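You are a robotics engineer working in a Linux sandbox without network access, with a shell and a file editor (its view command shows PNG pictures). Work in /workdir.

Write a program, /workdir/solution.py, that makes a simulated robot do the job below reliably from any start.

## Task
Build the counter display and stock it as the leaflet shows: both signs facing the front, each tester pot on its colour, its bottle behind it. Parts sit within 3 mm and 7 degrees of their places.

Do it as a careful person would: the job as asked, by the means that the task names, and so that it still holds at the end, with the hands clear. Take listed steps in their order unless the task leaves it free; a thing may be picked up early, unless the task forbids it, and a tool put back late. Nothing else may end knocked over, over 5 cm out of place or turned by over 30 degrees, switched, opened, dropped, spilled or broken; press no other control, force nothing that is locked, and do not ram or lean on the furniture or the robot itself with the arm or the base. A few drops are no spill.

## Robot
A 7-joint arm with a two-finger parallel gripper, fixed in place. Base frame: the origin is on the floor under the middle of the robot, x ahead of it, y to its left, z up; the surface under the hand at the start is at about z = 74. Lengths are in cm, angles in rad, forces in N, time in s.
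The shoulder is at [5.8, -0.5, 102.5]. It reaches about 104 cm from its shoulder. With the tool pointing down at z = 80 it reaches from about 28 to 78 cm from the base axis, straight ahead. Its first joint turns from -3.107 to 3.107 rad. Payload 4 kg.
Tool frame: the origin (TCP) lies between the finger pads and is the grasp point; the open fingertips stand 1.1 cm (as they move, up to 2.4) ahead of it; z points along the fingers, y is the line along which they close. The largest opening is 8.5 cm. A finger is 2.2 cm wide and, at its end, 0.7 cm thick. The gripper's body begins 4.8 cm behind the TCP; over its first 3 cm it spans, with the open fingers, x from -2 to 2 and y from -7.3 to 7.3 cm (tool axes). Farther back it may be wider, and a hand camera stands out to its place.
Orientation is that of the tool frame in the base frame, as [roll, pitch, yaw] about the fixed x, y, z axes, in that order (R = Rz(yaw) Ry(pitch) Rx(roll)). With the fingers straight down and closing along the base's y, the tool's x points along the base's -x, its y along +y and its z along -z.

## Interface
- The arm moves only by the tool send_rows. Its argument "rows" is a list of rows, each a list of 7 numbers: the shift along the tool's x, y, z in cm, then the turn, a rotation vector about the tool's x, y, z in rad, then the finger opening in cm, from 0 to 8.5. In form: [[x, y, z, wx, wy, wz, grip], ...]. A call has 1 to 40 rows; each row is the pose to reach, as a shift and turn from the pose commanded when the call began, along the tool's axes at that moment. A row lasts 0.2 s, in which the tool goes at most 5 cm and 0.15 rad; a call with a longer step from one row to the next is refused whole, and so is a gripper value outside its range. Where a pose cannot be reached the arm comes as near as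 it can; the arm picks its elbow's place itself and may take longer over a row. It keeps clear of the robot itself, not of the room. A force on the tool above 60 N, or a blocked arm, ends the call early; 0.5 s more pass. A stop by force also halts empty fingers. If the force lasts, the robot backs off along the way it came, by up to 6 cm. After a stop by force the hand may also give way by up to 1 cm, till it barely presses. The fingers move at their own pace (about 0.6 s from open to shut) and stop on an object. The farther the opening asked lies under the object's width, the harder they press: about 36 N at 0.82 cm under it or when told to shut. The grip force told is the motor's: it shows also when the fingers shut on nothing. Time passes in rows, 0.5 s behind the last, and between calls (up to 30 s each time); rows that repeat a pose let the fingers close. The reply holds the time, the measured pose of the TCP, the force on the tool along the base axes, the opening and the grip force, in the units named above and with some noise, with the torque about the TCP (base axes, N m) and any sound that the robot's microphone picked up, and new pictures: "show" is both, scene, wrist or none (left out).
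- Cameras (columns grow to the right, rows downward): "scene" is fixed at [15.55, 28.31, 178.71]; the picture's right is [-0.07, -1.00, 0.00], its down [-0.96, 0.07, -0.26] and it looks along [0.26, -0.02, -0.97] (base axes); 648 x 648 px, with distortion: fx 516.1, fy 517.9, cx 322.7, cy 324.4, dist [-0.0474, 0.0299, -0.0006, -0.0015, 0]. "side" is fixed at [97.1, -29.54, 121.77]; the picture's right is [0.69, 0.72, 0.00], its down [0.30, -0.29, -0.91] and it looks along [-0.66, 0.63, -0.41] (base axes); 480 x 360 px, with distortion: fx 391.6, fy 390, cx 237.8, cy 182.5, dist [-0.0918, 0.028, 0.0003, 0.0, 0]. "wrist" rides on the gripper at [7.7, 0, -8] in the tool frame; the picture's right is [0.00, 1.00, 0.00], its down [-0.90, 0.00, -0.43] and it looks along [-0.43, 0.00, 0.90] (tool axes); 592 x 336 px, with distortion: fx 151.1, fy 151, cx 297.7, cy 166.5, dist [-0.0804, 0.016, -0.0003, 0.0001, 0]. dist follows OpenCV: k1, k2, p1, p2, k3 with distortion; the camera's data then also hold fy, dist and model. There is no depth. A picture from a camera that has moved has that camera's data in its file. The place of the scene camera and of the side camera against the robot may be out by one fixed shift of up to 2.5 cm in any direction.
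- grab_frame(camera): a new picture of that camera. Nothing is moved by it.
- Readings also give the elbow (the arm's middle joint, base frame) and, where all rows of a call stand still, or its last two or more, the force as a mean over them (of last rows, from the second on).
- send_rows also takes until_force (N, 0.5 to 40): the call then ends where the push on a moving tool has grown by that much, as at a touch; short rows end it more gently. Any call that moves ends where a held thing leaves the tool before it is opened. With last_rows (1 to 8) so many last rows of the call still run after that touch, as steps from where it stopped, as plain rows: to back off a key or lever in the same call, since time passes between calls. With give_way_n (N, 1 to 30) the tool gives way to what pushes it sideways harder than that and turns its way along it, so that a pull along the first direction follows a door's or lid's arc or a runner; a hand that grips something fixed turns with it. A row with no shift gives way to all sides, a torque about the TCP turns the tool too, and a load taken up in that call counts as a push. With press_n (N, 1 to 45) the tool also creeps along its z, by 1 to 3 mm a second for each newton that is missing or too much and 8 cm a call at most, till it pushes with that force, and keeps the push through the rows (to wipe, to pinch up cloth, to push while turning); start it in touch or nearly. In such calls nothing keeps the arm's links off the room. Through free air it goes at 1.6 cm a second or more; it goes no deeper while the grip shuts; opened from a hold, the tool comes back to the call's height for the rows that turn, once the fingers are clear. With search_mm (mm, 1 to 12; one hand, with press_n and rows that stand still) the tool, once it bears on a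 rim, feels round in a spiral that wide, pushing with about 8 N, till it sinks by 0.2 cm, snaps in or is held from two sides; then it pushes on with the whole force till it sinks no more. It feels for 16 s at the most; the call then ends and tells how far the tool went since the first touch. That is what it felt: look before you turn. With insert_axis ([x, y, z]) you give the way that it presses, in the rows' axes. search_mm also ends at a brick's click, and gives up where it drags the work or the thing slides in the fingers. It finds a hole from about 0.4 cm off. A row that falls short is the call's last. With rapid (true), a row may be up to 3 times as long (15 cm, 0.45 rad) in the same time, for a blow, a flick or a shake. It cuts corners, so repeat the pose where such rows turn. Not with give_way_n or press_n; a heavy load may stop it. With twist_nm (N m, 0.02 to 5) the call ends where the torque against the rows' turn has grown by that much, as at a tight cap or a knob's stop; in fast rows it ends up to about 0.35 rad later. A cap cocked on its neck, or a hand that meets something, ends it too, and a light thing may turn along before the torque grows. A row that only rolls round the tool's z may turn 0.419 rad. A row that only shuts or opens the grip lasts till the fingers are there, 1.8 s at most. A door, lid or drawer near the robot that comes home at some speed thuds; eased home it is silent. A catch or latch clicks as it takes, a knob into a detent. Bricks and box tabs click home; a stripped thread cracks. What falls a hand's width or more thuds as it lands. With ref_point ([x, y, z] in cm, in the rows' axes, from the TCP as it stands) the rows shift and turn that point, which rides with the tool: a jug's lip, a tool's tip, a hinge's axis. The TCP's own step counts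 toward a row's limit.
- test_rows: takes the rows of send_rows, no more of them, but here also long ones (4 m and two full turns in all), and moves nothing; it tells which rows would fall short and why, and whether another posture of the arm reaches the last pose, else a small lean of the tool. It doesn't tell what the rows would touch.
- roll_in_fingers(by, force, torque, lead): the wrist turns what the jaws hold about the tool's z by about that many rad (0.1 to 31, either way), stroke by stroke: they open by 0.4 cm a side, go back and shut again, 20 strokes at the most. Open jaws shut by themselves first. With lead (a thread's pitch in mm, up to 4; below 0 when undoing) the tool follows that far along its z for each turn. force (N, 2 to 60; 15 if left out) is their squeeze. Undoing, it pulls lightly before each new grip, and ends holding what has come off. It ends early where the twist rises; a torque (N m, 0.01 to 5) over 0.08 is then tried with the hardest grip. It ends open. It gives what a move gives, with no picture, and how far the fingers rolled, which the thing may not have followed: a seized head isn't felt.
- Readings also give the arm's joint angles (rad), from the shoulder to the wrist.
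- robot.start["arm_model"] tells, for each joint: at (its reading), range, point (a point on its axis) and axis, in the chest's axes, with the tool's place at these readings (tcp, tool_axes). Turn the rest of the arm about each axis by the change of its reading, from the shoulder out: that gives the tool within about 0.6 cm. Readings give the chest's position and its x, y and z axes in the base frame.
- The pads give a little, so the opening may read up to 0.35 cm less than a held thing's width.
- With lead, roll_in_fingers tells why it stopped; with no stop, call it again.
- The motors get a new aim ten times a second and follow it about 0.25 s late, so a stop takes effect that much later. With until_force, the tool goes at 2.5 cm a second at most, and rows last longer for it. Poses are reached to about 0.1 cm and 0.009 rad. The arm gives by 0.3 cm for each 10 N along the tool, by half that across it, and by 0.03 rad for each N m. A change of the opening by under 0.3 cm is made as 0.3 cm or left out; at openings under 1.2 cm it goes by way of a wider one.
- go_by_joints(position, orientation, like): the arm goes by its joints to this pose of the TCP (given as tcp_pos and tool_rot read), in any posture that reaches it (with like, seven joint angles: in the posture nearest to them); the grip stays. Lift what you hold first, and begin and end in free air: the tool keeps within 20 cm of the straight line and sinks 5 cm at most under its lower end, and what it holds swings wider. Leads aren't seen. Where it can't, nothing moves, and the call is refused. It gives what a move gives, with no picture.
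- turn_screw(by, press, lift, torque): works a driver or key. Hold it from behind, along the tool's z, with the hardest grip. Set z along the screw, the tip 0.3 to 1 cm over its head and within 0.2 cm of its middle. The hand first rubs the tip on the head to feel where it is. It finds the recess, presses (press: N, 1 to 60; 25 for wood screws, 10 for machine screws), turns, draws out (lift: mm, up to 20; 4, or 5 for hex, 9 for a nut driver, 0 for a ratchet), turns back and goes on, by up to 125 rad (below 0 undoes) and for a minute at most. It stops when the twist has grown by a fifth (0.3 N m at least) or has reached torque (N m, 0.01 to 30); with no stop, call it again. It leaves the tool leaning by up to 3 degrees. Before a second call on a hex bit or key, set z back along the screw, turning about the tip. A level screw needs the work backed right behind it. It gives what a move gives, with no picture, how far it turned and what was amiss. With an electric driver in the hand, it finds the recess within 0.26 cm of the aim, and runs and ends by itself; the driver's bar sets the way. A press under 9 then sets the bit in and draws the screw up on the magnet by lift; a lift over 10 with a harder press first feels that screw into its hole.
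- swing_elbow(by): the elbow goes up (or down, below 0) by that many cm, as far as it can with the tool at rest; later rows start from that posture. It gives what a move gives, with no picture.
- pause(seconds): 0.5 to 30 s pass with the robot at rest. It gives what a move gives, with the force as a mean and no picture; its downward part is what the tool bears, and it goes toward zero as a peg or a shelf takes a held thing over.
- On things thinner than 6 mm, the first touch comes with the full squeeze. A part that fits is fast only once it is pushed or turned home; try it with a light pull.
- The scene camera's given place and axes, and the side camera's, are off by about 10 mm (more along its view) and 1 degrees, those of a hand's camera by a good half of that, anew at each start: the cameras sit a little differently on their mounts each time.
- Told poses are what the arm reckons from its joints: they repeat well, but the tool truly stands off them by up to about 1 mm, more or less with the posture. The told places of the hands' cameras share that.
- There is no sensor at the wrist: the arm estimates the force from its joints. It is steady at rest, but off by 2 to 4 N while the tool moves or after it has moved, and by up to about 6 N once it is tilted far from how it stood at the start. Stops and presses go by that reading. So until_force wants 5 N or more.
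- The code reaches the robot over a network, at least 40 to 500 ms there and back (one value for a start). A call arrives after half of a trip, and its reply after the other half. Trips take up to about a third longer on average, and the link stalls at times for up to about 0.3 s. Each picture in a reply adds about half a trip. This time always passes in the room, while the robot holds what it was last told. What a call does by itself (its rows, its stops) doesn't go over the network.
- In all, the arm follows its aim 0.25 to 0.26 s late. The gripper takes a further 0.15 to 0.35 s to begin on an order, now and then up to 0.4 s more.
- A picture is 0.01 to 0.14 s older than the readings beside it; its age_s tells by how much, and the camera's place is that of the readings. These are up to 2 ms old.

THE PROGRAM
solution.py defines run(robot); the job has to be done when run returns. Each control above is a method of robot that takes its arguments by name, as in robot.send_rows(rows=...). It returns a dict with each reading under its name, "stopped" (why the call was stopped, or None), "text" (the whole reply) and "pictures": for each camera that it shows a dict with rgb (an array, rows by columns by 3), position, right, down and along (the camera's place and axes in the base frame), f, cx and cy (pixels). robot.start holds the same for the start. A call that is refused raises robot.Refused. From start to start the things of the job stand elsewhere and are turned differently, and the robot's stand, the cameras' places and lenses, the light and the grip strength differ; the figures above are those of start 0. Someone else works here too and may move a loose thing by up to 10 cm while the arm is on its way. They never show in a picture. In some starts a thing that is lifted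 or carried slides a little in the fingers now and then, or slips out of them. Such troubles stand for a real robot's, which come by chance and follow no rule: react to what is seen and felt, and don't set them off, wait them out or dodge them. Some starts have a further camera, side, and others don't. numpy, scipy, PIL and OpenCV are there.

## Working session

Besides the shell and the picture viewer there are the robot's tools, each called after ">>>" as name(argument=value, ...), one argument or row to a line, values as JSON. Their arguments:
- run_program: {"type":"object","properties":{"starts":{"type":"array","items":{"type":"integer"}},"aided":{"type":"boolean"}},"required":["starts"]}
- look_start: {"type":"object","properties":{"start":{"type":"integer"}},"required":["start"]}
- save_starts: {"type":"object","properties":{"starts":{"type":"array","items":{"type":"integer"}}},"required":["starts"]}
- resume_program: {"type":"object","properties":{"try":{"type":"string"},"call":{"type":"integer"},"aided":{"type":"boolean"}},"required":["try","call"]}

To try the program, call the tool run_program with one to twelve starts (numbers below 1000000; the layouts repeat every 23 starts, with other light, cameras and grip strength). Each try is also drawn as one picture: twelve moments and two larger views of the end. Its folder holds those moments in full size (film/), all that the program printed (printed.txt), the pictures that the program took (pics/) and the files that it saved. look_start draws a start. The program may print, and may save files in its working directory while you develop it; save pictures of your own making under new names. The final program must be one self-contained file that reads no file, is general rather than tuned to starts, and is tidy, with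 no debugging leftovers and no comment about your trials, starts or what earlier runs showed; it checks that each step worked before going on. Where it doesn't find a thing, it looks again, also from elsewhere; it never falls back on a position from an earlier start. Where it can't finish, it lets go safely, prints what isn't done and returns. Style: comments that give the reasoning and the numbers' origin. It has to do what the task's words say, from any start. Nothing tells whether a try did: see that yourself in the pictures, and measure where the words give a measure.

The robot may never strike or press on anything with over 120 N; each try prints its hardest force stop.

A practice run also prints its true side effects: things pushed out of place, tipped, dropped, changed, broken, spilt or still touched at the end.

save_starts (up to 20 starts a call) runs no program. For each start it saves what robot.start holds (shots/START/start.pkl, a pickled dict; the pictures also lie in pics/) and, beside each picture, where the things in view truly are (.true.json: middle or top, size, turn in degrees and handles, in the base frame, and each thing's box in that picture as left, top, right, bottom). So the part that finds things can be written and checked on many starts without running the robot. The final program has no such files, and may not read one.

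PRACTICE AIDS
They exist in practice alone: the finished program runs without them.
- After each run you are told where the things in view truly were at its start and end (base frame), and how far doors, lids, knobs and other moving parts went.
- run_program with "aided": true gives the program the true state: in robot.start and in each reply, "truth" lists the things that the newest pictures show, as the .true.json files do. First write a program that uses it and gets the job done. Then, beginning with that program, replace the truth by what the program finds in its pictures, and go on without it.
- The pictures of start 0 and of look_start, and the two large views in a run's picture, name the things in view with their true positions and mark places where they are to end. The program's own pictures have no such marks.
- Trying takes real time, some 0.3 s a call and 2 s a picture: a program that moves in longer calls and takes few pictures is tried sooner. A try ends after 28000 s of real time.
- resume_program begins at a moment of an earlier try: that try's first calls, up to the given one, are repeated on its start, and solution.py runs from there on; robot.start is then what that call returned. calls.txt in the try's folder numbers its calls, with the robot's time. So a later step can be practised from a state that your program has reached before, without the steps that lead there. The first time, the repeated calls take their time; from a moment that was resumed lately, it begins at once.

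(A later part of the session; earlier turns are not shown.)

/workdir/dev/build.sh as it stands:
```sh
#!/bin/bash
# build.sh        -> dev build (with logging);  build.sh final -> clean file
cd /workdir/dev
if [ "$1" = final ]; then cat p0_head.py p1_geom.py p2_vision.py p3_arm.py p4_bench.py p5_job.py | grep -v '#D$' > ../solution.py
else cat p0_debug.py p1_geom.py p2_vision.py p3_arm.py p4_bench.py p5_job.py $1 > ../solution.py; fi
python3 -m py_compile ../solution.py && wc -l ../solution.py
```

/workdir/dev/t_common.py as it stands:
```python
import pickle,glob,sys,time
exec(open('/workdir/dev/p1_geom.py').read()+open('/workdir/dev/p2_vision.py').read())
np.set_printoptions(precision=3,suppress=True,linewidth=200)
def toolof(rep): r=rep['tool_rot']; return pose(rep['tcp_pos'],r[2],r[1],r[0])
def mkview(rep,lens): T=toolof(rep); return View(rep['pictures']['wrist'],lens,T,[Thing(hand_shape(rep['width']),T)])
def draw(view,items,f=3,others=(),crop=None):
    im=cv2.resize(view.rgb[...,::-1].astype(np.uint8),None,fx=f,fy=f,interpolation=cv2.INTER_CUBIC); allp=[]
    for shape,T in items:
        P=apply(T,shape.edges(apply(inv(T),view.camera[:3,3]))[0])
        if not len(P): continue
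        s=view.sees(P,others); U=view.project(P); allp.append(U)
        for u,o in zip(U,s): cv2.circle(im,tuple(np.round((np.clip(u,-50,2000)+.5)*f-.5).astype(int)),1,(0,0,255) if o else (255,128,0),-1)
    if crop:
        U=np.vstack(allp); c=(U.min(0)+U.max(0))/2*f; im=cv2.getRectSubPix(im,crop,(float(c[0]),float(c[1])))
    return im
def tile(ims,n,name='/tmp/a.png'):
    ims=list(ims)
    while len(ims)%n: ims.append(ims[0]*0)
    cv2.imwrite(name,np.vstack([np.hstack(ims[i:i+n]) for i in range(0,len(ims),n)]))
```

```bash
cd /workdir/dev; cat p4_bench.py
```

```text
# ---------------------------------------------------------------- knowing what is where

TABLE = 74.0  # as told; the base's fitted pose gives the exact height
TRAY = 0.4  # the height of a tray's floor

# Doubts in a pose, in cm along and rad about its axes.
UNCORRECTED = (2, 2, 2, 0.03, 0.03, 0.1)  # as seen by the camera with its told data
LEVEL = (1, 1, 0.05, 0.003, 0.003, 0.1)  # of a thing that stands level at a known height
FIXED = (1e-3,) * 6
NUDGED = (0.1, 0.1, 0.05, 0.003, 0.003, 0.01)  # of one that was measured a moment ago
TUMBLED = (2, 2, 0.7, 0.25, 0.25, 0.3)  # of one that has fallen
ASKEW = (0.5, 0.5, 0.15, 0.04, 0.04, 0.1)  # of such a one that has been found
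SLID = (0.08, 0.04, 0.12, 0.003, 0.06, 0.003)  # in the tool's axes: between the pads a thing can only slide
FROM_AFAR = (8, 5, 3, 2, 1.5)  # pixels within which edges are sought, round by round; 8 are 1 cm at 19 cm

# floor: height of the part's foot over the table in its tray; sunk: its depth in its holder there;
# rests: its other ways to lie; proof: the least sum of outline score and edge support for a find.
Looks = collections.namedtuple("Looks", "floor sunk rests proof")
ON_SIDE, ON_FACE, OVERTURNED = pose(pitch=np.pi / 2), pose(roll=np.pi / 2), pose(pitch=np.pi)
LOOKS = {
    SIDE: Looks(0.6, 1.05, [ON_SIDE], 1.0),
    STEP: Looks(TRAY, 0, [], 1.0),
    HEADER: Looks(0.6, 1.05, [ON_FACE, inv(ON_FACE)], 0.95),
    SIGN: Looks(0.6, 1.05, [ON_FACE, inv(ON_FACE)], 1.0),
    POT: Looks(TRAY, 0, [ON_SIDE, OVERTURNED], 0.65),
    BOTTLE: Looks(TRAY, 0, [ON_SIDE, OVERTURNED], 0.65),
}


def resting(shape, turn, height):
    """The shape so turned, with its middle over the origin and its lowest point at that height."""
    points = apply(turn, shape.skin)
    low = 0 if turn[2, 2] > 0.99 else points[:, 2].min()
    return pose((*-apply(turn, shape.half[2] * UP)[:2], height - low)) @ turn


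def upside_down(shape):
    return pose(shape.height * UP) @ OVERTURNED


def is_on_end(thing):
    return thing.shape is SIGN and abs(thing.place[2, 0]) > 0.7


def is_flat(thing):
    return thing.shape in SIGNS and abs(thing.place[2, 1]) > 0.55


class Bench:
    """What stands where on the table, and the looks and free moves that keep this up to date."""

    def __init__(self, robot):
        self.robot, self.arm = robot, Arm(robot)
        self.base, self.table = Thing(BASE), TABLE
        self.sides = [Thing(SIDE), Thing(SIDE)]
        self.step, self.header, self.sign = Thing(STEP), Thing(HEADER), Thing(SIGN)
        self.bottles, self.pots = [Thing(BOTTLE) for _ in range(5)], [Thing(POT) for _ in range(5)]
        self.parts = [self.step, self.header, self.sign, *self.sides, *self.pots, *self.bottles]
        self.held = self.in_hand = None
        self.leaflet = self.basket = None
        self.strip = self.away = None  # the step's place in its tray; the way along the trays, away from the robot
        self.bumps = []  # where the fingertips have met something that has no model, such as a tray's rim

    def others(self, *but):
        return [t for t in (self.base, *self.parts) if t.place is not None and t not in but]

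    def riders(self, host):
        """All that has been put on the host, and on those in turn."""
        return [rider for t in self.parts if t.host is host for rider in (t, *self.riders(t))]

    def relocate(self, thing, place):
        for rider in self.riders(thing):
            rider.place = place @ inv(thing.place) @ rider.place
        thing.place = place

    def lose(self, thing):
        if thing.place is not None:
            thing.last, thing.place, thing.host = thing.place, None, None

    def on_end(self):
        """The front sign's poses on end in the sides' empty holders."""
        slots = [side.home for side in self.sides if side.host and side.home is not None]
        return [pose(slot[:3, 3], yaw_of(slot) + yaw) @ resting(SIGN, turn, 0)
                for slot in slots for yaw in (-np.pi / 2, np.pi / 2) for turn in (ON_SIDE, inv(ON_SIDE))]

    # ------------------------------------------------------------ keeping clear

    def clearance(self, tools, opening, but=None):
        """The gap around the hand at these poses."""
        return self.gap(np.vstack([apply(tool, hand_shape(round(opening, 1)).skin) for tool in tools]), but)

    def gap(self, points, but=None):
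        """The least distance, up to 3 cm, from the points to the room. What is lost counts where it was last."""
        least = min(3.0, points[:, 2].min() - self.table,
                    *(t.distance(points).min() for t in (self.leaflet, self.basket) if t))
        lost = [Thing(t.shape, t.last) for t in self.parts if t.place is None and t.last is not None]
        for thing in self.others(self.held, but) + lost + self.bumps:
            near = norm(points - thing.middle, axis=1) < norm(thing.shape.half) + 3
            if near.any():
                least = min(least, thing.distance(points[near]).min())
        return least

    def room(self, tool, opening):
        """The gap around the hand and what it holds; that has to pass 0.5 cm higher, over the trays' holders."""
        gap = self.clearance([tool], opening)
        if self.held:
            load = apply(tool @ self.in_hand, self.held.shape.skin)
            gap = min(gap, self.gap(load), load[:, 2].min() - self.table - 0.5)
        return gap

    def climb(self, tool, rise, opening):
        """Goals that lead up from the pose without losing room: straight up, or else first aside. None if none do."""
        arm, need = self.arm, min(self.room(tool, opening), 1) - 0.1
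        for shift in (np.zeros(3), *4 * around(8), *8 * around(8)):
            aside = arm.within_reach(pose(shift) @ tool)
            goals = [aside] * bool(shift.any()) + [arm.within_reach(raised(aside, rise))]
            if arm.reaches(goals[-1]) and all(self.room(step, opening) > need for step in arm.path(tool, goals, 1.5)):
                return goals
        return None

    def is_free(self, start, goal, opening):
        """Whether the straight way leaves 2 cm of room; near an end that has less, it has to gain from there."""
        way = [start, *self.arm.path(start, [goal], 2)]
        steps = [untwist(inv(a) @ b) for a, b in zip(way, way[1:])]
        gone = np.cumsum([0] + [max(norm(s[:3]), 10 * norm(s[3:])) for s in steps])
        needs = np.minimum(self.room(start, opening) + 0.3 * gone, self.room(goal, opening) + 0.3 * (gone[-1] - gone))
        return all(self.room(tool, opening) > min(need, 2) - 0.1 for tool, need in zip(way, needs))

    def go(self, goal, grip=None, **options):
        """Goes up, across and down to the goal, on the lowest such way that is free."""
        opening, ends = max(self.arm.width, grip or 0), (self.arm.tool, self.arm.within_reach(goal))
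        # An empty hand stays over a bottle's height, in case one has been moved into its way.
        rises = [(0 if self.held else max(self.table + 10 - end[2, 3], 0)) + np.arange(0, 26, 2.5) for end in ends]
        climb = functools.cache(lambda k, rise: self.climb(ends[k], rise, opening) if rise else [])
        for first, last in sorted(itertools.product(*rises), key=sum):
            up, down = climb(0, first), climb(1, last)
            if up is not None and down is not None and self.is_free([ends[0], *up][-1], [ends[1], *down][-1], opening):
                note("   go", first, len(up), last, len(down))  #D
                return self.move(*up, *down[::-1], ends[1], grip=grip, **options)
        raise Trouble("the hand has no free way")

    def move(self, *goals, **options):
        if not self.arm.move(*goals, **options):
            raise Trouble(self.arm.reply["stopped"] or "the arm fell short")

    # ------------------------------------------------------------ looking

    def view(self):
        if self.held:
            self.held.place = self.arm.tool @ self.in_hand
        return self.arm.view()

    def look(self, goal, grip=0):
        self.go(goal, None if self.held else grip, rest=3, show="wrist")
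        return self.view()

    def look_at(self, point, heading, lean, distance):
        """A view of the point, from farther off if the hand has no room or might meet a part whose place is unknown."""
        tallest = max([BOTTLE.height] + [t.shape.height for t in self.parts if t.place is None and t.last is not None])
        for distance in np.arange(distance, 50):
            goal = self.arm.within_reach(self.arm.aimed(point, heading, lean, distance))
            if self.room(goal, self.arm.width if self.held else 0) > 2 and goal[2, 3] > self.table + tallest + 4.5:
                break
        return self.look(goal)

    def look_round(self, point):
        """Three slanting views and one from above; between them they tell the height of what they show."""
        bearing = self.arm.bearing(point)
        turns = ((-2.1, 0.25), (-0.7, -0.25), (0.2, 0.25), (2.1, 0.25))
        order = 1 if self.arm.winding(self.arm.tool) < 0 else -1
        return [self.look_at(point, bearing + turn, lean, 21) for turn, lean in turns[::order]]

    def look_over(self, bearing, turn=0.0, lean=-0.5, radius=40):
        """A wide view from 26 cm over the table, well over the tallest part."""
        at = self.arm.shoulder + radius * np.array([np.cos(bearing), np.sin(bearing), 0])
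        return self.look(tool_pose((*at[:2], self.table + 26), bearing + turn, lean))

    def look_wide(self, middle):
        """Views of the table on both sides of the middle."""
        return [self.look_over(self.arm.bearing(middle) + d, turn, lean, radius) for d, turn, lean, radius in
                ((-0.5, 0, -0.5, 40), (-0.3, -1.5, -0.2, 52), (0.5, 0, -0.5, 40), (0.3, 1.5, -0.2, 52))]

    # ------------------------------------------------------------ the first survey

    def survey(self):
        """Finds the base, corrects the hand camera on it, reads its colours and finds the parts."""
        for _ in range(3):
            views, sightings = self.correct_camera()
            # They disagree if the base was moved between them.
            fits = [Fit(self.base, self.base.place, [view], FIXED, (1.5,)) for view, _ in sightings]
            note("agree", np.array([f.support for f in fits]))  #D
            if len(fits) >= 5 and min(fit.support for fit in fits) > 0.65:
                break
        else:
            raise Halt("the views of the base do not agree")
        self.read_colours(views, [view for view, _ in sightings])
        if not self.spot(self.step, views, self.base.middle, 45):
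            self.find(self.step)
        self.strip = pose(self.step.place[:3, 3], yaw_of(self.step.place))
        self.away = self.strip[:3, 0] * np.sign(self.strip[:3, 0] @ (self.base.middle - self.arm.shoulder))
        self.find_leaflet(views)
        mirrored = apply(inv(self.strip), self.base.middle)[1] > 0
        self.basket = Thing(BASKET, self.strip @ pose(yaw=np.pi * mirrored))
        for thing in self.parts:
            if thing is not self.step:
                self.spot(thing, views, self.base.middle, 45)

    def sight_base(self, view, middle, radius):
        """The view with the base's pose as it alone shows it, as a list of one or none."""
        fits = [Fit(self.base, guess, [view], UNCORRECTED, (14, 9, 5, 3, 2, 1.5))
                for guess, _ in candidates(self.base, pose(self.table * UP), [view], middle, radius, 3)]
        return [(view, fit.place) for fit in sorted(fits, key=lambda f: -f.support) if fit.support > 0.7][:1]

    def correct_camera(self):
        """Gives the wide views, and the sightings of the base on which the camera was corrected."""
        arm, scene = self.arm, self.robot.start["pictures"]["scene"]
        arm.lens.correct(np.zeros(10))
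        self.table = TABLE
        aim = scene["position"] + np.array(scene["along"]) * (TABLE - scene["position"][2]) / scene["along"][2]
        for shift in (0, -0.7, 0.7, -1.4, 1.4):
            view = self.look_over(arm.bearing(aim) + shift)
            first = self.sight_base(view, view.camera[:3, 3], 40)
            if first:
                break
        else:
            raise Halt("the base is nowhere to be seen")
        middle = first[0][1][:3, 3]
        views = [view, *self.look_wide(middle)]
        more = [sighting for view in views[1:] for sighting in self.sight_base(view, middle, 6)]
        self.base.place = calibrate(arm.lens, first + more)
        note("cal", arm.lens.fix, off_truth(self.base))  #D
        middle, sightings = self.base.middle, list(first)
        # From as near as shows the whole base, and from all round it.
        rounds = ((1.5, 0.45, 20), (1.5, -0.3, 19), (0, -0.2, 19), (-1.6, 0.1, 19), (-2.6, 0.45, 20))
        for turn, lean, distance in rounds:
            view = self.look_at(middle, arm.bearing(middle) + turn, lean, distance)
            fit = Fit(self.base, self.base.place, [view], (1, 1, 1, 0.02, 0.02, 0.03), (7, 4, 2, 1.5))
            if fit.support > 0.7:
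                sightings.append((view, fit.place))
        self.base.place = calibrate(arm.lens, sightings)
        self.table = self.base.place[2, 3]
        note("cal", len(sightings), arm.lens.fix, off_truth(self.base))  #D
        return views, sightings

    def read_colours(self, wide, close):
        """Takes the grey table and trays for white, then gives each tester the hue of its well's dot."""
        line = np.arange(-30, 31)
        ground = np.stack([*np.meshgrid(line, line), np.zeros((61, 61))], -1) + self.base.place[:3, 3]
        colours = np.vstack([view.sample(view.project(ground))[view.sees(ground)] for view in wide])
        colours = colours[colours.min(1) > 50]
        self.arm.lens.white *= np.median(colours / colours.mean(1, keepdims=True), axis=0)
        for i, (pot, bottle) in enumerate(zip(self.pots, self.bottles)):
            dot = apply(self.base.place, 0.4 * around(8) + [(i - 2) * PITCH, BASE_WELL_Y, 1])
            pot.hue = bottle.hue = np.angle(hue_of(colour_at(dot, close)))
        note("hues", np.degrees([p.hue for p in self.pots]))  #D

    def find_leaflet(self, views):
        """The leaflet stands beyond the kit. If its foot is not clearly seen, it is taken to stand close behind it."""
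        far = max((apply(t.place, t.shape.skin) @ self.away).max() for t in (self.base, self.step))
        edge = pose(self.base.place[:3, 3], np.arctan2(*self.away[1::-1]))
        edge = edge @ pose((far - self.base.middle @ self.away, 0, 0))
        foot, score = foot_line(views, edge, 42)
        note("leaflet", score, untwist(inv(edge) @ foot))  #D
        self.leaflet = Thing(LEAFLET, (foot if score > 0.45 else edge @ pose((5, 0, 0))) @ pose(pitch=0.33))

    # ------------------------------------------------------------ finding

    def shows(self, view, thing):
        """Whether enough of the thing's outline is in view to tell if it is there."""
        return Match(view, thing, thing.place, 1.5, self.others(thing)).expected >= 25

    def refit(self, thing, views, slack, least=0.45, reaches=(5, 3, 2, 1.5)):
        """Measures a thing anew where it should be. Tells whether it is there."""
        frame = pose(thing.place[:3, 3], yaw_of(thing.place))
        fit = Fit(thing, thing.place, views, slack, reaches, self.others(thing), frame)
        note("fit", thing.shape.name, "sup", fit.support, fit.expected, "d", untwist(inv(thing.place) @ fit.place), off_truth(thing, fit.place))  #D
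        if fit.support > least:
            self.relocate(thing, fit.place)
        return fit.support > least

    def slack_of(self, thing):
        """Where a loose thing may be off: in a holder a plate has play to lean, and a fallen thing is free."""
        if tilt_of(thing.place) > 0.2 or not thing.sunk and tilt_of(thing.place) > 0.02:
            return ASKEW
        slack = list(LEVEL)
        if thing.sunk:
            slack[4 if thing.shape is SIDE else 3] = 0.04
        return slack

    def guesses(self, thing, views, middle, radius, fallen):
        """Where these views show such a part, as it stands in its tray or, if `fallen`, in any way. Likeliest first."""
        shape, looks, others = thing.shape, LOOKS[thing.shape], self.others(thing)
        # Many white things look like a side's narrow top, so it needs more candidates.
        rests = [(np.eye(4), looks.floor, 20 if shape is SIDE else 8, False)]
        if fallen:
            levels = [TRAY / 2, BASE.height] + [STEP_TOP] * (self.step.host is not None)
            rests += [(turn, level, 3, True) for turn, level in itertools.product([np.eye(4), *looks.rests], levels)]
        trials, found = [], []
        if fallen and shape is SIGN:  # it shows too little from above to be picked out in these places
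            seat = self.base.place @ pose((0, BASE_GROOVE_Y, 1))
            trials += [(place, 0.5, True) for place in (seat, seat @ pose(yaw=np.pi), *self.on_end())]
        for turn, level, count, free in rests:
            # Of an overturned pot only the white underside shows from above.
            sought = Thing(shape) if shape is POT and turn is OVERTURNED else thing
            places = candidates(sought, resting(shape, turn, self.table + level), views, middle, radius, count)
            if shape is BOTTLE and turn is ON_SIDE:  # only its edges tell its cap from its foot
                places += [(place @ upside_down(shape), score) for place, score in places]
            if shape in SIGNS and turn[2, 2] > 0.5:  # or its front from its back
                places += [(place @ pose(yaw=np.pi), score) for place, score in places]
            trials += [(place, score, free) for place, score in places]
        for place, score, free in trials:
            guess = Thing(shape, place, thing.hue, 0 if free else looks.sunk)
            if free:
                fit = Fit(guess, place, views, TUMBLED, FROM_AFAR, others, pose(guess.middle, yaw_of(place)))
            else:
                fit = Fit(guess, place, views, self.slack_of(guess), others=others)
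            # Freer guesses all fit a little better.
            guess.place, merit = fit.place, fit.support + score - 0.06 * free
            if fallen and shape in SIGNS and fit.place[2, 1] < 0.55:  # the holders' slots have a sign's outline, too
                merit -= 0.25 * (not any(shows_print(guess, view, others) for view in views))
            guess.log = (round(float(merit), 2), round(float(fit.support), 2), round(float(np.degrees(tilt_of(fit.place)))), fit.expected)  #D
            if shape is POT and fit.place[2, 2] < -0.7 and fit.support > 0.7:
                guess.hue = None  # its lid shows as too thin a band to read; nothing else fits that well
            if merit > looks.proof and self.is_plausible(guess, views, others):
                found.append((merit, guess))
        found = [guess for _, guess in sorted(found, key=lambda pair: -pair[0])]
        note("spot", shape.name, [g.log for g in found[:3]], off_truth(thing, found[0].place) if found else "NONE")  #D
        return [g for k, g in enumerate(found) if all(norm(g.middle - better.middle) > 4 for better in found[:k])]

    def spot(self, thing, views, middle, radius, fallen=False):
        """Takes the likeliest guess for the part's pose. Tells whether there is one."""
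        for guess in self.guesses(thing, views, middle, radius, fallen)[:1]:
            thing.place, thing.sunk = guess.place, guess.sunk
        return thing.place is not None

    def is_plausible(self, guess, views, others):
        """Within reach, not in the table nor in another thing nor a drawing on the leaflet, and of the right colour."""
        core = apply(guess.place, np.linspace(0.4, 0.9, 4)[:, None] * guess.shape.height * UP)
        return (norm((guess.middle - self.arm.shoulder)[:2]) < 92
                and apply(guess.place, guess.shape.skin)[:, 2].min() > self.table - 0.5
                and all(t.distance(core).min() > 0.15 for t in others)
                and not (self.leaflet and self.leaflet.distance(core).max() < -1)
                and (guess.hue is None or has_its_hue(guess, guess.place, views, others)))

    def spot_base(self, views):
        """Looks for the base, with what is on it, within the 10 cm that it may have been moved."""
        base, fits = self.base, []
        for guess, _ in [(base.place, 0), *candidates(base, pose(self.table * UP), views, base.middle, 13, 5)]:
            riders = [Thing(t.shape, guess @ inv(base.place) @ t.place) for t in self.riders(base)]
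            fits.append(Fit(base, guess, views, LEVEL, FROM_AFAR, riders + [self.held] * bool(self.held)))
        fit = best_fit(fits)
        note("base?", fit.support, fit.expected, off_truth(base, fit.place))  #D
        if fit.support > 0.65 and fit.expected > 80:
            self.relocate(base, fit.place)
            return True
        return False

    def find_base(self):
        middle = self.base.middle
        front = yaw_of(self.base.place) - np.pi / 2
        for heading, lean in ((front + 0.4, 0), (front - 1.2, -0.2), (front + 1.6, -0.2), (front + 2.7, -0.2)):
            if self.spot_base([self.look_at(middle, heading, lean, 28)]):
                return
        if not self.spot_base(self.look_wide(middle)):
            raise Halt("the base is nowhere to be seen")

    def take_stock(self, views, middle):
        """Checks what else stands near the middle, as it may have been moved or knocked over too."""
        loose = [t for t in self.others(self.held) if t.host is None or t.hue is not None]
        near = [t for t in loose if norm((t.middle - middle)[:2]) < 16]
        moved = []
        for thing in near:
            fit = Fit(thing, thing.place, views, self.slack_of(thing), others=self.others(thing))
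            if fit.expected > 80 and fit.support < 0.45:
                moved.append(thing)
        note("stock", len(near), [t.shape.name for t in moved])  #D
        if self.base in moved:
            moved.remove(self.base)
            self.spot_base(views)
        for thing in moved:
            self.lose(thing)
        for thing in moved:
            if not self.spot(thing, views, thing.last[:3, 3], 12, fallen=True):
                thing.place = thing.last  # an obstacle still; it is looked for when its turn comes

    def find_near(self, thing, point):
        """Looks for a part from close by. One that shows at the edge of these views gets views of its own."""
        for _ in range(2):
            point = np.r_[point[:2], self.table + 2]
            views = self.look_round(point)
            self.take_stock(views, point)
            if not self.spot(thing, views, point, 14, fallen=True):
                break
            if norm((thing.middle - point)[:2]) < 8:
                return True
            point, thing.place = thing.middle, None
        return False

    def find(self, thing):
        """Looks for a part around its last place, then at what is most like it on the whole table."""
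        self.lose(thing)
        if thing.last is None or not self.find_near(thing, thing.last[:3, 3]):
            guesses = self.guesses(thing, self.look_wide(self.base.middle), self.base.middle, 45, True)
            if not any(self.find_near(thing, guess.middle) for guess in guesses[:3]):
                raise Stuck("it is nowhere to be seen")

    def look_at_face(self, sign):
        heading = np.arctan2(*-sign.place[1::-1, 1])
        return self.look_at(sign.middle + 0.2 * sign.shape.height * UP, heading, 0.55, 16)

    def face(self, sign):
        """Looks at a sign's face, and at the other if this one is blank; turns its pose to have the print in front."""
        if (self.base.middle - sign.middle) @ sign.place[:3, 1] > 0:
            sign.place = sign.place @ pose(yaw=np.pi)
        for _ in range(2):
            view = self.look_at_face(sign)
            if is_on_end(sign):  # a blank back did not tell which long edge is its top
                sign.place = best_fit(Fit(sign, sign.place @ turn, [view], ASKEW, others=self.others(sign))
                                      for turn in (np.eye(4), upside_down(SIGN))).place
            there = self.refit(sign, [view], self.slack_of(sign), 0.4)
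            note("print", there, shows_print(sign, view, self.others(sign)))  #D
            if there and shows_print(sign, view, self.others(sign)):
                return view
            sign.place = sign.place @ pose(yaw=np.pi)
        raise Trouble("its print is not to be seen")
```

```bash
cd /workdir/dev; ./build.sh x_sign.py; cat lg.sh; cat p0_debug.py
```

```text
1887 ../solution.py
#!/bin/bash
# lg.sh run_dir pattern [width]
sed 's/  */ /g; s/\[ /[/g' /workdir/runs/$1/log.txt | grep -E "$2" | cut -c1-${3:-170}
import pickle as _pk, time as _tm
import numpy as _np
_np.set_printoptions(precision=3, suppress=True, linewidth=220)
_LOG = open("log.txt", "w"); _VIEWS = []; _HANDS = []; _STATE = dict(truth=[], n=0)
def note(*a):
    if a and a[0] == "rows":
        r = a[3]; _STATE["n"] += 1
        if r.get("truth"): _STATE["truth"] = r["truth"]
        a = ("   [%.0fs] rows" % r["clock"], a[1], " ".join("%s=%s" % kv for kv in a[2].items() if kv[0] != "insert_axis"), _np.array(r["tcp_pos"]), "F", _np.array(r["ft_force"]), "M", _np.array(r["wrist_torque"]), "w", r["width"], "ff", r["finger_force"],
             "q", _np.round(r["joint angles"], 1), (r["stopped"] or "").replace("the force on the tool changed by as much as was asked; the commanded pose now lies on the row's line, as far along as the tool got", "TOUCH")[:200], _extra(r["text"]))
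    print(*[round(float(v), 3) if isinstance(v, (float, _np.floating)) else v for v in a], file=_LOG, flush=True)
def _extra(text):
    skip = ("clock", "tcp_pos", "tool_rot", "ft_force", "wrist_torque", "width", "finger_force", "joint angles", "elbow", "chest", "picture", "stopped")
    skip += ("joints allow", "mean force")
    return " | ".join(l for l in text.splitlines() if l.strip() and not l.strip().startswith(skip) and "pics/" not in l)[:300]
def keep_view(view, arm):
    _VIEWS.append(dict(rgb=view.rgb.astype(_np.uint8), tool=view.carrier, width=arm.width, clock=arm.reply["clock"], truth=arm.reply.get("truth")))
    view.number = len(_VIEWS) - 1
    note("   view", view.number)
def verdict(job):
    T = job.robot.grab_frame(camera="scene").get("truth") or []
    T += [t for v in _VIEWS[-3:] for t in v["truth"] or [] if "side" in t["name"] or "sign" in t["name"] or "pot" in t["name"]]
    B = [t for t in T if "base" in t["name"]]
    if not B: return
    base = pose(_np.array(B[0]["centre"]) - [0, 0, 0.9], yaw_of(job.base.place)); out = []
    for thing, host, seat in job.steps:
        c = apply((base @ job.steps[2][2] if host is job.step else base) @ seat, thing.shape.half[2] * UP)
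        C = [t for t in T if thing.shape.name in t["name"]]
        if not C: out.append(thing.shape.name + "?"); continue
        t = min(C, key=lambda t: norm(c - t["centre"])); d = norm(c - t["centre"])
        if d > 0.25 or t["tilt"] > 5: out.append("%s %.2f/%d" % (thing.shape.name, d, t["tilt"]))
    note("VERDICT", out or "ok"); print("VERDICT", out or "ok")
def dump(job):
    verdict(job)
    l = job.arm.lens
    _pk.dump(dict(views=_VIEWS, hands=_HANDS, lens=l.__dict__, things=[(t.shape.name, t.place, t.hue, t.sunk) for t in job.parts]), open("dump.pkl", "wb"))
def off_truth(thing, place=None):
    place = thing.place if place is None else place
    c = place[:3, 3] + place[:3, 2] * thing.shape.height / 2
    T = [t for t in _STATE["truth"] if thing.shape.name in t["name"]]
    if not T: return ""
    t = min(T, key=lambda t: _np.linalg.norm(c - t["centre"]))
    return "truth-off %s tilt %s" % (_np.round(c - t["centre"], 2), t.get("tilt"))
```

>>> run_program(
  starts=[2,4,7],
  aided=true,
)

```text
start 2: the program ran to its end; ended at 1437 s after 377 calls; force stops 0; side effects: none; picture: runs/026_start2/film.png
truly, at the start (base frame, cm): display base middle [49.7, 29.8, 74.9], turned -45.0 degrees; display side middle [26.9, 50.2, 77.8], turned -45.0 degrees; display side middle [21.6, 44.9, 77.8], turned -45.0 degrees; display step middle [35.7, 47.0, 75.1], turned 45.0 degrees; header board middle [26.0, 56.8, 80.9], turned 45.0 degrees; front sign middle [35.0, 58.3, 76.0], turned 45.0 degrees; tester pot middle [66.1, 9.1, 76.0], turned -46.0 degrees; tester bottle middle [80.6, 11.9, 78.0], turned -46.0 degrees; tester pot middle [79.6, 21.9, 76.0], turned -46.0 degrees; tester bottle middle [67.1, -1.0, 78.0], turned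 -46.0 degrees; tester pot middle [61.6, 4.8, 76.0], turned -46.0 degrees; tester bottle middle [86.2, 17.2, 78.0], turned 164.0 degrees; tester pot middle [70.6, 13.4, 76.0], turned -46.0 degrees; tester bottle middle [71.6, 3.3, 78.0], turned -46.0 degrees; tester pot middle [75.1, 17.7, 76.0], turned -46.0 degrees; tester bottle middle [76.1, 7.6, 78.0], turned -46.0 degrees
truly, at the end (base frame, cm): display base middle [49.2, 29.3, 74.9], turned -45.0 degrees; display side middle [61.3, 23.2, 78.0], turned 135.0 degrees; display side middle [43.3, 41.4, 78.0], turned 135.0 degrees; display step middle [52.3, 32.3, 81.0], turned -45.0 degrees; header board middle [53.5, 33.6, 87.0], turned -45.0 degrees; front sign middle [44.8, 24.8, 76.4], turned -45.0 degrees; tester pot middle [66.1, 9.1, 76.0], turned -46.0 degrees; tester bottle middle [80.6, 11.9, 78.0], turned -46.0 degrees; tester pot middle [79.6, 21.9, 76.0], turned -46.0 degrees; tester bottle middle [67.1, -1.0, 78.0], turned -46.0 degrees; tester pot middle [47.5, 27.5, 76.6], turned 122.0 degrees; tester bottle middle [86.2, 17.2, 78.0], turned 164.0 degrees; tester pot middle [50.8, 24.0, 76.6], turned 141.0 degrees; tester bottle middle [71.6, 3.3, 78.0], turned -46.0 degrees; tester pot middle [54.2, 20.6, 76.6], turned -33.0 degrees; tester bottle middle [76.1, 7.6, 78.0], turned -46.0 degrees
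VERDICT ok

start 4: the program ran to its end; ended at 1414 s after 353 calls; force stops 0; side effects: none; picture: runs/026_start4/film.png
truly, at the start (base frame, cm): display base middle [39.0, 36.9, 74.9], turned 131.0 degrees; display side middle [11.1, 55.9, 77.8], turned -46.0 degrees; display side middle [5.7, 50.7, 77.8], turned -46.0 degrees; display step middle [19.9, 52.6, 75.1], turned 44.0 degrees; header board middle [10.3, 62.5, 80.9], turned 44.0 degrees; front sign middle [19.4, 63.9, 76.0], turned 44.0 degrees; tester pot middle [51.7, 15.4, 76.0], turned -44.0 degrees; tester bottle middle [66.0, 18.8, 78.0], turned -44.0 degrees; tester pot middle [64.6, 28.8, 76.0], turned -44.0 degrees; tester bottle middle [53.2, 5.3, 78.0], turned -44.0 degrees; tester pot middle [47.2, 9.2, 76.0], turned 0.0 degrees; tester bottle middle [70.3, 23.3, 78.0], turned -44.0 degrees; tester pot middle [56.0, 19.8, 76.0], turned -44.0 degrees; tester bottle middle [57.5, 9.8, 78.0], turned -44.0 degrees; tester pot middle [60.3, 24.3, 76.0], turned -44.0 degrees; tester bottle middle [61.8, 14.3, 78.0], turned -44.0 degrees
truly, at the end (base frame, cm): 
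Not done: a front sign is not in its place; no more.

start 7: the program ran to its end; ended at 1045 s after 267 calls; force stops 0; side effects: none; picture: runs/026_start7/film.png
truly, at the start (base frame, cm): display base middle [46.4, 27.9, 74.9], turned 136.0 degrees; display side middle [20.2, 50.2, 77.8], turned -44.0 degrees; display side middle [14.9, 44.8, 77.8], turned -44.0 degrees; display step middle [29.0, 47.1, 75.1], turned 46.0 degrees; header board middle [19.2, 56.7, 80.9], turned 46.0 degrees; front sign middle [28.2, 58.4, 76.0], turned 46.0 degrees; tester pot middle [58.4, 7.8, 76.0], turned -47.0 degrees; tester bottle middle [73.0, 10.5, 78.0], turned -47.0 degrees; tester pot middle [72.0, 20.5, 76.0], turned -47.0 degrees; tester bottle middle [59.4, -2.3, 78.0], turned -47.0 degrees; tester pot middle [53.9, 3.5, 76.0], turned -47.0 degrees; tester bottle middle [77.5, 14.7, 78.0], turned -47.0 degrees; tester pot middle [63.0, 12.0, 76.0], turned -47.0 degrees; tester bottle middle [63.9, 1.9, 78.0], turned -47.0 degrees; tester pot middle [67.5, 16.3, 76.0], turned -47.0 degrees; tester bottle middle [68.5, 6.2, 78.0], turned -47.0 degrees
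truly, at the end (base frame, cm): display base middle [46.6, 28.1, 74.9], turned 137.0 degrees; display side middle [53.0, 16.2, 78.0], turned 137.0 degrees; display side middle [34.4, 33.7, 78.0], turned 137.0 degrees; display step middle [43.7, 24.9, 81.0], turned 137.0 degrees; header board middle [42.5, 23.6, 87.0], turned 137.0 degrees; front sign middle [50.9, 32.7, 76.4], turned 137.0 degrees; tester pot middle [58.4, 7.8, 76.0], turned -47.0 degrees; tester bottle middle [73.0, 10.5, 78.0], turned -47.0 degrees; tester pot middle [72.0, 20.5, 76.0], turned -47.0 degrees; tester bottle middle [59.4, -2.3, 78.0], turned -47.0 degrees; tester pot middle [48.4, 29.9, 76.6], turned -8.0 degrees; tester bottle middle [77.5, 14.7, 78.0], turned -47.0 degrees; tester pot middle [44.9, 33.3, 76.6], turned -29.0 degrees; tester bottle middle [63.9, 1.9, 78.0], turned -47.0 degrees; tester pot middle [41.4, 36.6, 76.6], turned -26.0 degrees; tester bottle middle [68.4, 6.2, 78.0], turned -47.0 degrees
VERDICT ok
```

```bash
cd /workdir/dev; for s in 2 4 7; do echo "--- $s"; ./lg.sh 026_start$s 'FORCED|TROUBLE|STAGE|SWUNG|ROUND|DRAG|again' 150 | head -50; done
```

```text
--- 2
FORCED DROP front sign 23 32 [45.11 25.15 86.54]
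TROUBLE front sign forced drop [45.05 25.22 86.61] truth-off [1.66 1.81 10.96] tilt 90
DRAG [-3.031 -1.75 0. ] 0.858
STAGE front sign 1.803 takes 54 w 2.9 bite 0.307 lean [0.55 0. ] -1.023 tilt 90.0 90.0
STAGE front sign 1.955 takes 9 w 0.4 bite 0.796 lean [-0. 0.101] -0.588 tilt 90.991 57.296
SWUNG 1.0 [0.165 0.125 0.415] [4.0, -1.7, 8.7] 0.4
ROUND 0 None truth-off [-0.05 0.04 -0.04] tilt 0
===== again
STAGE front sign 1.896 takes 36 w 0.4 bite 0.799 lean [0. -0.055] -0.0 tilt 3.15 0.0
FORCED DROP front sign 25 31 [45.32 25.29 82.84]
TROUBLE front sign forced drop [45.31 25.3 82.85] truth-off [1.41 -0.79 5.4 ] tilt 90
STAGE front sign 2.135 takes 18 w 2.9 bite 0.257 lean [-0.55 -0. ] 1.024 tilt 90.0 90.0
TROUBLE front sign it did not go in [23.03 43.63 85.11] truth-off [0.47 -0.53 2.7 ] tilt 90
TROUBLE front sign its print is not to be seen [29.26 42.43 90.92] truth-off [5.51 -0.6 14.29] tilt 88
STAGE front sign 0.947 takes 39 w 2.9 bite 1.029 lean [-0.42 0. ] 1.025 tilt 90.0 90.0
STAGE front sign 1.812 takes 12 w 0.4 bite 0.799 lean [0. -0.053] -0.578 tilt 90.424 57.296
SWUNG -1.0 [0.337 0.167 0.615] [4.1, 0.7, 12.2] 0.4
ROUND 1 None truth-off [-0.04 -0. -0.05] tilt 0
===== again
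STAGE front sign 1.891 takes 36 w 0.4 bite 0.799 lean [-0. -0.057] 0.001 tilt 3.293 0.0
FORCED DROP front sign 20 31 [44.78 24.9 91.89]
TROUBLE front sign forced drop [44.78 24.9 91.88] truth-off [0.08 -0.7 13.13] tilt 0
STAGE front sign 0.73 takes 17 w 0.4 bite 0.798 lean [0. 0.074] -0.002 tilt 4.232 0.0
ROUND 2 None truth-off [-0.01 0.03 -0.04] tilt 0
--- 4
TROUBLE step stopped in row 6: the held thing left the tool; the commanded pose is [19.95 52.7 78.94] truth-off [0.05 0.1 3.14] tilt 0
FORCED DROP front sign 6 23 [36.12 48.34 89.33]
TROUBLE front sign forced drop [36.16 48.31 89.26] truth-off [8.99 -3.98 12.51] tilt 95
STAGE front sign 4.843 takes 24 w 2.9 bite 0.589 lean [0.3 -0. ] 0.202 tilt 90.0 90.0
STAGE front sign 2.038 takes 54 w 2.9 bite 0.296 lean [-0.8 0. ] 0.774 tilt 90.0 90.0
STAGE front sign 1.102 takes 12 w 0.4 bite 0.8 lean [0. -0.023] 0.874 tilt 90.205 40.107
SWUNG 0.7 [0.34 0.073 0.738] [3.2, 0.5, 11.5] 0.4
ROUND 0 None truth-off [0.03 0.09 0.01] tilt 0
===== again
STAGE front sign 1.888 takes 36 w 0.4 bite 0.799 lean [0. 0.057] -0.001 tilt 3.242 0.0
FORCED DROP front sign 12 23 [43.79 41.17 92.38]
TROUBLE front sign forced drop [43.77 41.15 92.35] truth-off [-1.32 -3.06 16.7 ] tilt 90
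DRAG [3.031 1.75 0. ] 0.649
STAGE front sign 2.132 takes 54 w 2.9 bite 0.296 lean [0.8 -0. ] -0.77 tilt 90.0 90.0
STAGE front sign 1.134 takes 12 w 0.4 bite 0.8 lean [-0. -0.033] 0.863 tilt 89.582 40.107
SWUNG -0.7 [0.17 0.058 0.615] [1.5, 1.2, 11.2] 0.4
TROUBLE front sign its print is not to be seen [17.41 53.74 85.66] truth-off [0.3 1.01 8.62] tilt 180
TROUBLE front sign its print is not to be seen [17.34 53.81 85.59] truth-off [0.23 1.08 8.55] tilt 180
TROUBLE front sign its print is not to be seen [17.33 53.84 85.7 ] truth-off [0.22 1.11 8.66] tilt 180
TROUBLE front sign its print is not to be seen [17.36 53.84 85.68] truth-off [0.24 1.11 8.64] tilt 180
TROUBLE front sign its print is not to be seen [17.38 53.79 85.67] truth-off [0.26 1.05 8.63] tilt 180
TROUBLE front sign its print is not to be seen [17.35 53.62 85.83] truth-off [0.23 0.88 8.79] tilt 180
TROUBLE front sign its print is not to be seen [17.36 53.66 85.64] truth-off [0.24 0.93 8.6 ] tilt 180
TROUBLE front sign its print is not to be seen [17.36 53.72 85.75] truth-off [0.25 0.99 8.71] tilt 180
TROUBLE front sign its print is not to be seen [17.28 53.73 85.62] truth-off [0.16 1. 8.58] tilt 180
TROUBLE front sign its print is not to be seen [17.35 53.78 85.55] truth-off [0.24 1.04 8.52] tilt 180
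TROUBLE front sign its print is not to be seen [17.37 53.77 85.58] truth-off [0.25 1.03 8.54] tilt 180
ROUND 1 its print is not to be seen truth-off [-0. 0.03 -0.01] tilt 180
--- 7
FORCED DROP front sign 14 22 [50.81 32.33 83.81]
TROUBLE front sign forced drop [50.8 32.33 83.85] truth-off [0.1 -0.16 6. ] tilt 0
ROUND 0 None truth-off [0.14 0.01 -0.05] tilt 0
===== again
STAGE front sign 1.356 takes 24 w 0.4 bite 0.798 lean [0. 0.062] -0.0 tilt 3.577 0.0
FORCED DROP front sign 10 18 [51. 32.48 83.76]
TROUBLE front sign forced drop [50.99 32.48 83.73] truth-off [-0.01 0.19 5.48] tilt 5
STAGE front sign 0.755 takes 32 w 0.4 bite 0.799 lean [-0. -0.046] -0.077 tilt 5.125 0.0
 [655s] rows 10 press_n=10 search_mm=4 [50.87 32.67 78.73] F [-1.7 -2.2 2.3] M [0.31 -0.3 -0.12] w 0.41 ff 36.2 q [0.4 0.9 -0.3 1.4 0.3 0.9 1.5] stopp
ROUND 1 None truth-off [0.07 0.03 -0.01] tilt 0
===== again
STAGE front sign 0.989 takes 34 w 0.4 bite 0.8 lean [-0. -0.035] -0.001 tilt 1.981 0.0
FORCED DROP front sign 12 23 [45.95 35.96 84.5 ]
TROUBLE front sign forced drop [45.89 35.88 84.54] truth-off [-1.02 -6.01 8.89] tilt 90
DRAG [1.75 3.031 0. ] 0.478
STAGE front sign 1.935 takes 54 w 2.9 bite 0.307 lean [0.55 0. ] -1.019 tilt 90.0 90.0
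STAGE front sign 1.524 takes 12 w 0.4 bite 1.179 lean [-0.42 -0.026] 0.454 tilt 90.19 40.107
SWUNG -0.7 [-0.136 0.012 0.434] [-3.1, -4.4, 11.5] 0.41
ROUND 2 None truth-off [0.11 -0.01 -0.01] tilt 0
```

```bash
cd /workdir/dev; ./lg.sh 026_start4 'FORCED|TROUBLE|STAGE|SWUNG|ROUND|DRAG|again|spot front|print|fit front|view' 170 | awk '/FORCED DROP front sign 12/{f=1} f' | head -60; grep -n "def shows_print" -A22 p2_vision.py; grep -n "SIGN = \|SIGN=" -B2 -A6 p1_geom.py
```

```text
FORCED DROP front sign 12 23 [43.79 41.17 92.38]
TROUBLE front sign forced drop [43.77 41.15 92.35] truth-off [-1.32 -3.06 16.7 ] tilt 90
 view 103
 view 104
 view 105
 view 106
spot front sign [(1.3, 0.88, 90, 274)] truth-off [-0.01 0.06 0.03] tilt 90
DRAG [3.031 1.75 0. ] 0.649
 view 107
 view 108
 view 109
 view 110
spot front sign [(1.42, 0.92, 98, 312)] truth-off [0.06 0.17 0.05] tilt 90
STAGE front sign 2.132 takes 54 w 2.9 bite 0.296 lean [0.8 -0. ] -0.77 tilt 90.0 90.0
 view 111
fit front sign sup 0.948 79 d [-0.12 -0.103 -0.109 0.01 -0.003 0. ] truth-off [0.07 0. -0.07] tilt 90
 view 112
fit front sign sup 0.968 78 d [-0.236 -0.036 0.025 -0.003 -0. -0. ] truth-off [0.25 -0.15 -0.1 ] tilt 90
fit front sign sup 0.945 157 d [-0.091 -0.03 -0.015 -0.012 0. 0. ] truth-off [0.3 -0.23 -0.12] tilt 90
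 view 113
 view 114
 view 115
fit front sign sup 0.513 145 d [-0.013 0.004 -0.001 -0.009 -0.001 0.001] truth-off [-0.09 0.24 -0.14] tilt 90
print True False
 view 116
fit front sign sup 0.7 146 d [0.036 0.04 0.004 -0.002 -0.001 -0.003] truth-off [0.18 -0.16 -0.42] tilt 90
print True True
STAGE front sign 1.134 takes 12 w 0.4 bite 0.8 lean [-0. -0.033] 0.863 tilt 89.582 40.107
 view 117
fit front sign sup 0.809 83 d [-0.008 -0.303 0.07 0.002 -0.013 -0.03 ] truth-off [-0.08 0.01 -0.4 ] tilt 90
 view 118
fit front sign sup 0.836 87 d [-0.03 0.034 0.161 -0.016 0.004 -0.006] truth-off [-0.16 -0.15 -0.38] tilt 90
fit front sign sup 0.681 344 d [-0.008 -0.023 -0.226 -0.011 0.008 0.002] truth-off [-0.01 0.02 -0.38] tilt 90
 view 119
SWUNG -0.7 [0.17 0.058 0.615] [1.5, 1.2, 11.2] 0.4
 view 120
 view 121
 view 122
 view 123
 view 124
spot front sign [(1.21, 0.88, 1, 289), (1.2, 0.89, 1, 434), (1.17, 0.86, 1, 434)] truth-off [-0.03 0.09 0.1 ] tilt 180
 view 125
fit front sign sup 0.597 110 d [0.099 0.067 -0.018 0.027 0. 0.002] truth-off [0.05 0.14 0.08] tilt 180
print True False
 view 126
fit front sign sup 0.641 110 d [0.105 -0.071 -0.01 -0.013 0. -0.003] truth-off [-0.06 0.17 0.07] tilt 180
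print True False
TROUBLE front sign its print is not to be seen [17.41 53.74 85.66] truth-off [0.3 1.01 8.62] tilt 180
 view 127
 view 128
 view 129
 view 130
spot front sign [(1.16, 0.86, 1, 453), (1.16, 0.83, 1, 312), (1.14, 0.84, 1, 397)] truth-off [-0.03 0.09 0.02] tilt 180
 view 131
fit front sign sup 0.667 144 d [0.093 0.081 -0.019 0. 0. 0.006] truth-off [0.04 0.19 0.01] tilt 180
print True False
 view 132
fit front sign sup 0.62 144 d [0.09 0.057 -0.009 -0. 0. -0.011] truth-off [-0.03 0.11 -0. ] tilt 180
print True False
TROUBLE front sign its print is not to be seen [17.34 53.81 85.59] truth-off [0.23 1.08 8.55] tilt 180
261:def shows_print(sign, view, others):
262-    """Whether the upper third of the sign is teal in the view; the print scores 0.1 or more, the blank back 0."""
263-    half = sign.shape.half
264-    face = apply(sign.place, half * [(x, -1, z) for x in np.linspace(-0.9, 0.9, 19) for z in (1.3, 1.5, 1.7)])
265-    red, green, _ = view.sample(view.project(face)[None])[0][view.sees(face, [*others, sign])].T
266-    return len(red) > 0 and np.percentile((green - red) / (green + red + 10), 75) > 0.05
223-SIDE = Shape("side", [Solid((0, 0, 3.25), (0.8, 5.4, 4.5)), Solid((0, 0, 3.25), (0.8, 3.56, 6.5))])
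224-HEADER = sign_board("header board", (20, 0.5, 12.6), 0.05, 0.05)
225:SIGN = sign_board("front sign", (12, 0.4, 2.9), 0.12, 1.15)
226-SIGNS = (HEADER, SIGN)
227-# The testers' ends are rounded, so their outlines look a little shorter than 3.2 and 7.2 cm.
228-POT = Shape("pot", [drum(3.38, 0.08, 3.17)], [circle((0, 0, 3.17), 3.36, 1)], tinted=[drum(3.38, 2.3, 3.17)], seam=2.1)
229-BOTTLE = Shape("bottle", [drum(2.6, 0.08, 5.1), drum(2.08, 5.1, 7.15)], [circle((0, 0, 7.15), 2.06, 1)])
230-# An A3 board that leans back by about 0.45 rad. Its origin is the middle of its foot line; it has 1 to 3 cm to spare.
231-LEAFLET = Shape("leaflet", [Solid((9, 0, 16), (20, 48, 34))])
```

```bash
cd /workdir/dev; export OMP_NUM_THREADS=1; cat t_run.py | head -30; python3 t_run.py 026_start4 115,116,125,126 2 2 0.5; sed -n 200,222p p1_geom.py
```

```text
from t_common import *
def load_run(name):
    D=pickle.load(open(f'/workdir/runs/{name}/dump.pkl','rb'))
    lens=Lens.__new__(Lens); lens.__dict__.update(D['lens'])
    V=[]
    for d in D['views']:
        v=View(d,lens,d['tool'],[Thing(hand_shape(round(d['width'],1)),d['tool'])]); v.truth=d['truth']; v.width=d['width']; V.append(v)
    return V,D
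SH={'display base':BASE,'display step':STEP,'display side':SIDE,'header board':HEADER,'front sign':SIGN,'tester pot':POT,'tester bottle':BOTTLE}
def truepose(t):
    shape=SH[t['name']]
    return pose(np.array(t['centre'])-[0,0,t['size'][2]/2],np.radians(t['yaw']))
def show(name,idx,n=3,f=1.05,crop=None):
    V,D=load_run(name); ims=[]
    for i in idx:
        im=V[i].rgb[...,::-1].astype(np.uint8)
        if crop: im=im[crop[1]:crop[3],crop[0]:crop[2]]
        im=cv2.resize(im,None,fx=f,fy=f,interpolation=cv2.INTER_CUBIC); cv2.putText(im,str(i),(5,20),0,.7,(0,0,255),2); ims.append(im)
    tile(ims,n)
if __name__=='__main__':
    a=sys.argv
    show(a[1],[int(x) for x in a[2].split(',')],int(a[3]) if len(a)>3 else 3,float(a[4]) if len(a)>4 else 1.05,[int(x) for x in a[5].split(',')] if len(a)>5 else None)
    holes = [Solid((s * SLOT_X, slot_y, top), (0.86, 3.66, 1)) for s in (-1, 1)]
    holes.append(Solid((0, groove_y, top), (*groove, 1)))
    holes += [Solid((i * PITCH, well_y, top), (well, well, 1), True) for i in range(-2, 3)]
    rims = [rectangle((0, 0, top), *size[:2], 1)]
    rims += [circle(h.middle, 2 * h.half[0], -1) if h.is_round else rectangle(h.middle, *2 * h.half[:2], -1)
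             for h in holes]
    return Shape(name, [Solid((0, 0, top / 2), size)], rims, holes=holes)


def sign_board(name, size, margin, foot):
    """A white board with a dark print on its front, which leaves a margin, and a wider one at its foot."""
    length, thickness, height = size
    dark = Solid((0, -thickness / 2, (foot + height - margin) / 2), (length - 2 * margin, 0.1, height - margin - foot))
    rim = rectangle(dark.middle, *2 * dark.half[::2], -1, UP)
    return Shape(name, [Solid((0, 0, height / 2), size)], [rim], face=(0, -1, 0), dark=dark)


def drum(diameter, low, high):
    return Solid((0, 0, (low + high) / 2), (diameter, diameter, high - low), True)


BASE = board("base", (29, 15, 1.8), BASE_SLOT_Y, BASE_WELL_Y, 3.56, BASE_GROOVE_Y, (12.13, 0.48))
STEP = board("step", (28.6, 5.6, 1.4), 0, STEP_WELL_Y, 2.72, STEP_GROOVE_Y, (20.13, 0.56))Traceback (most recent call last):
  File "/workdir/dev/t_run.py", line 22, in <module>
    show(a[1],[int(x) for x in a[2].split(',')],int(a[3]) if len(a)>3 else 3,float(a[4]) if len(a)>4 else 1.05,[int(x) for x in a[5].split(',')] if len(a)>5 else None)
                                                                                                                ~~~^^^
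ValueError: invalid literal for int() with base 10: '0.5'
```

```bash
cd /workdir/dev; export OMP_NUM_THREADS=1; python3 t_run.py 026_start4 115,116,125,126 2 2.2 170,60,430,260
```

```text
(no output)
```

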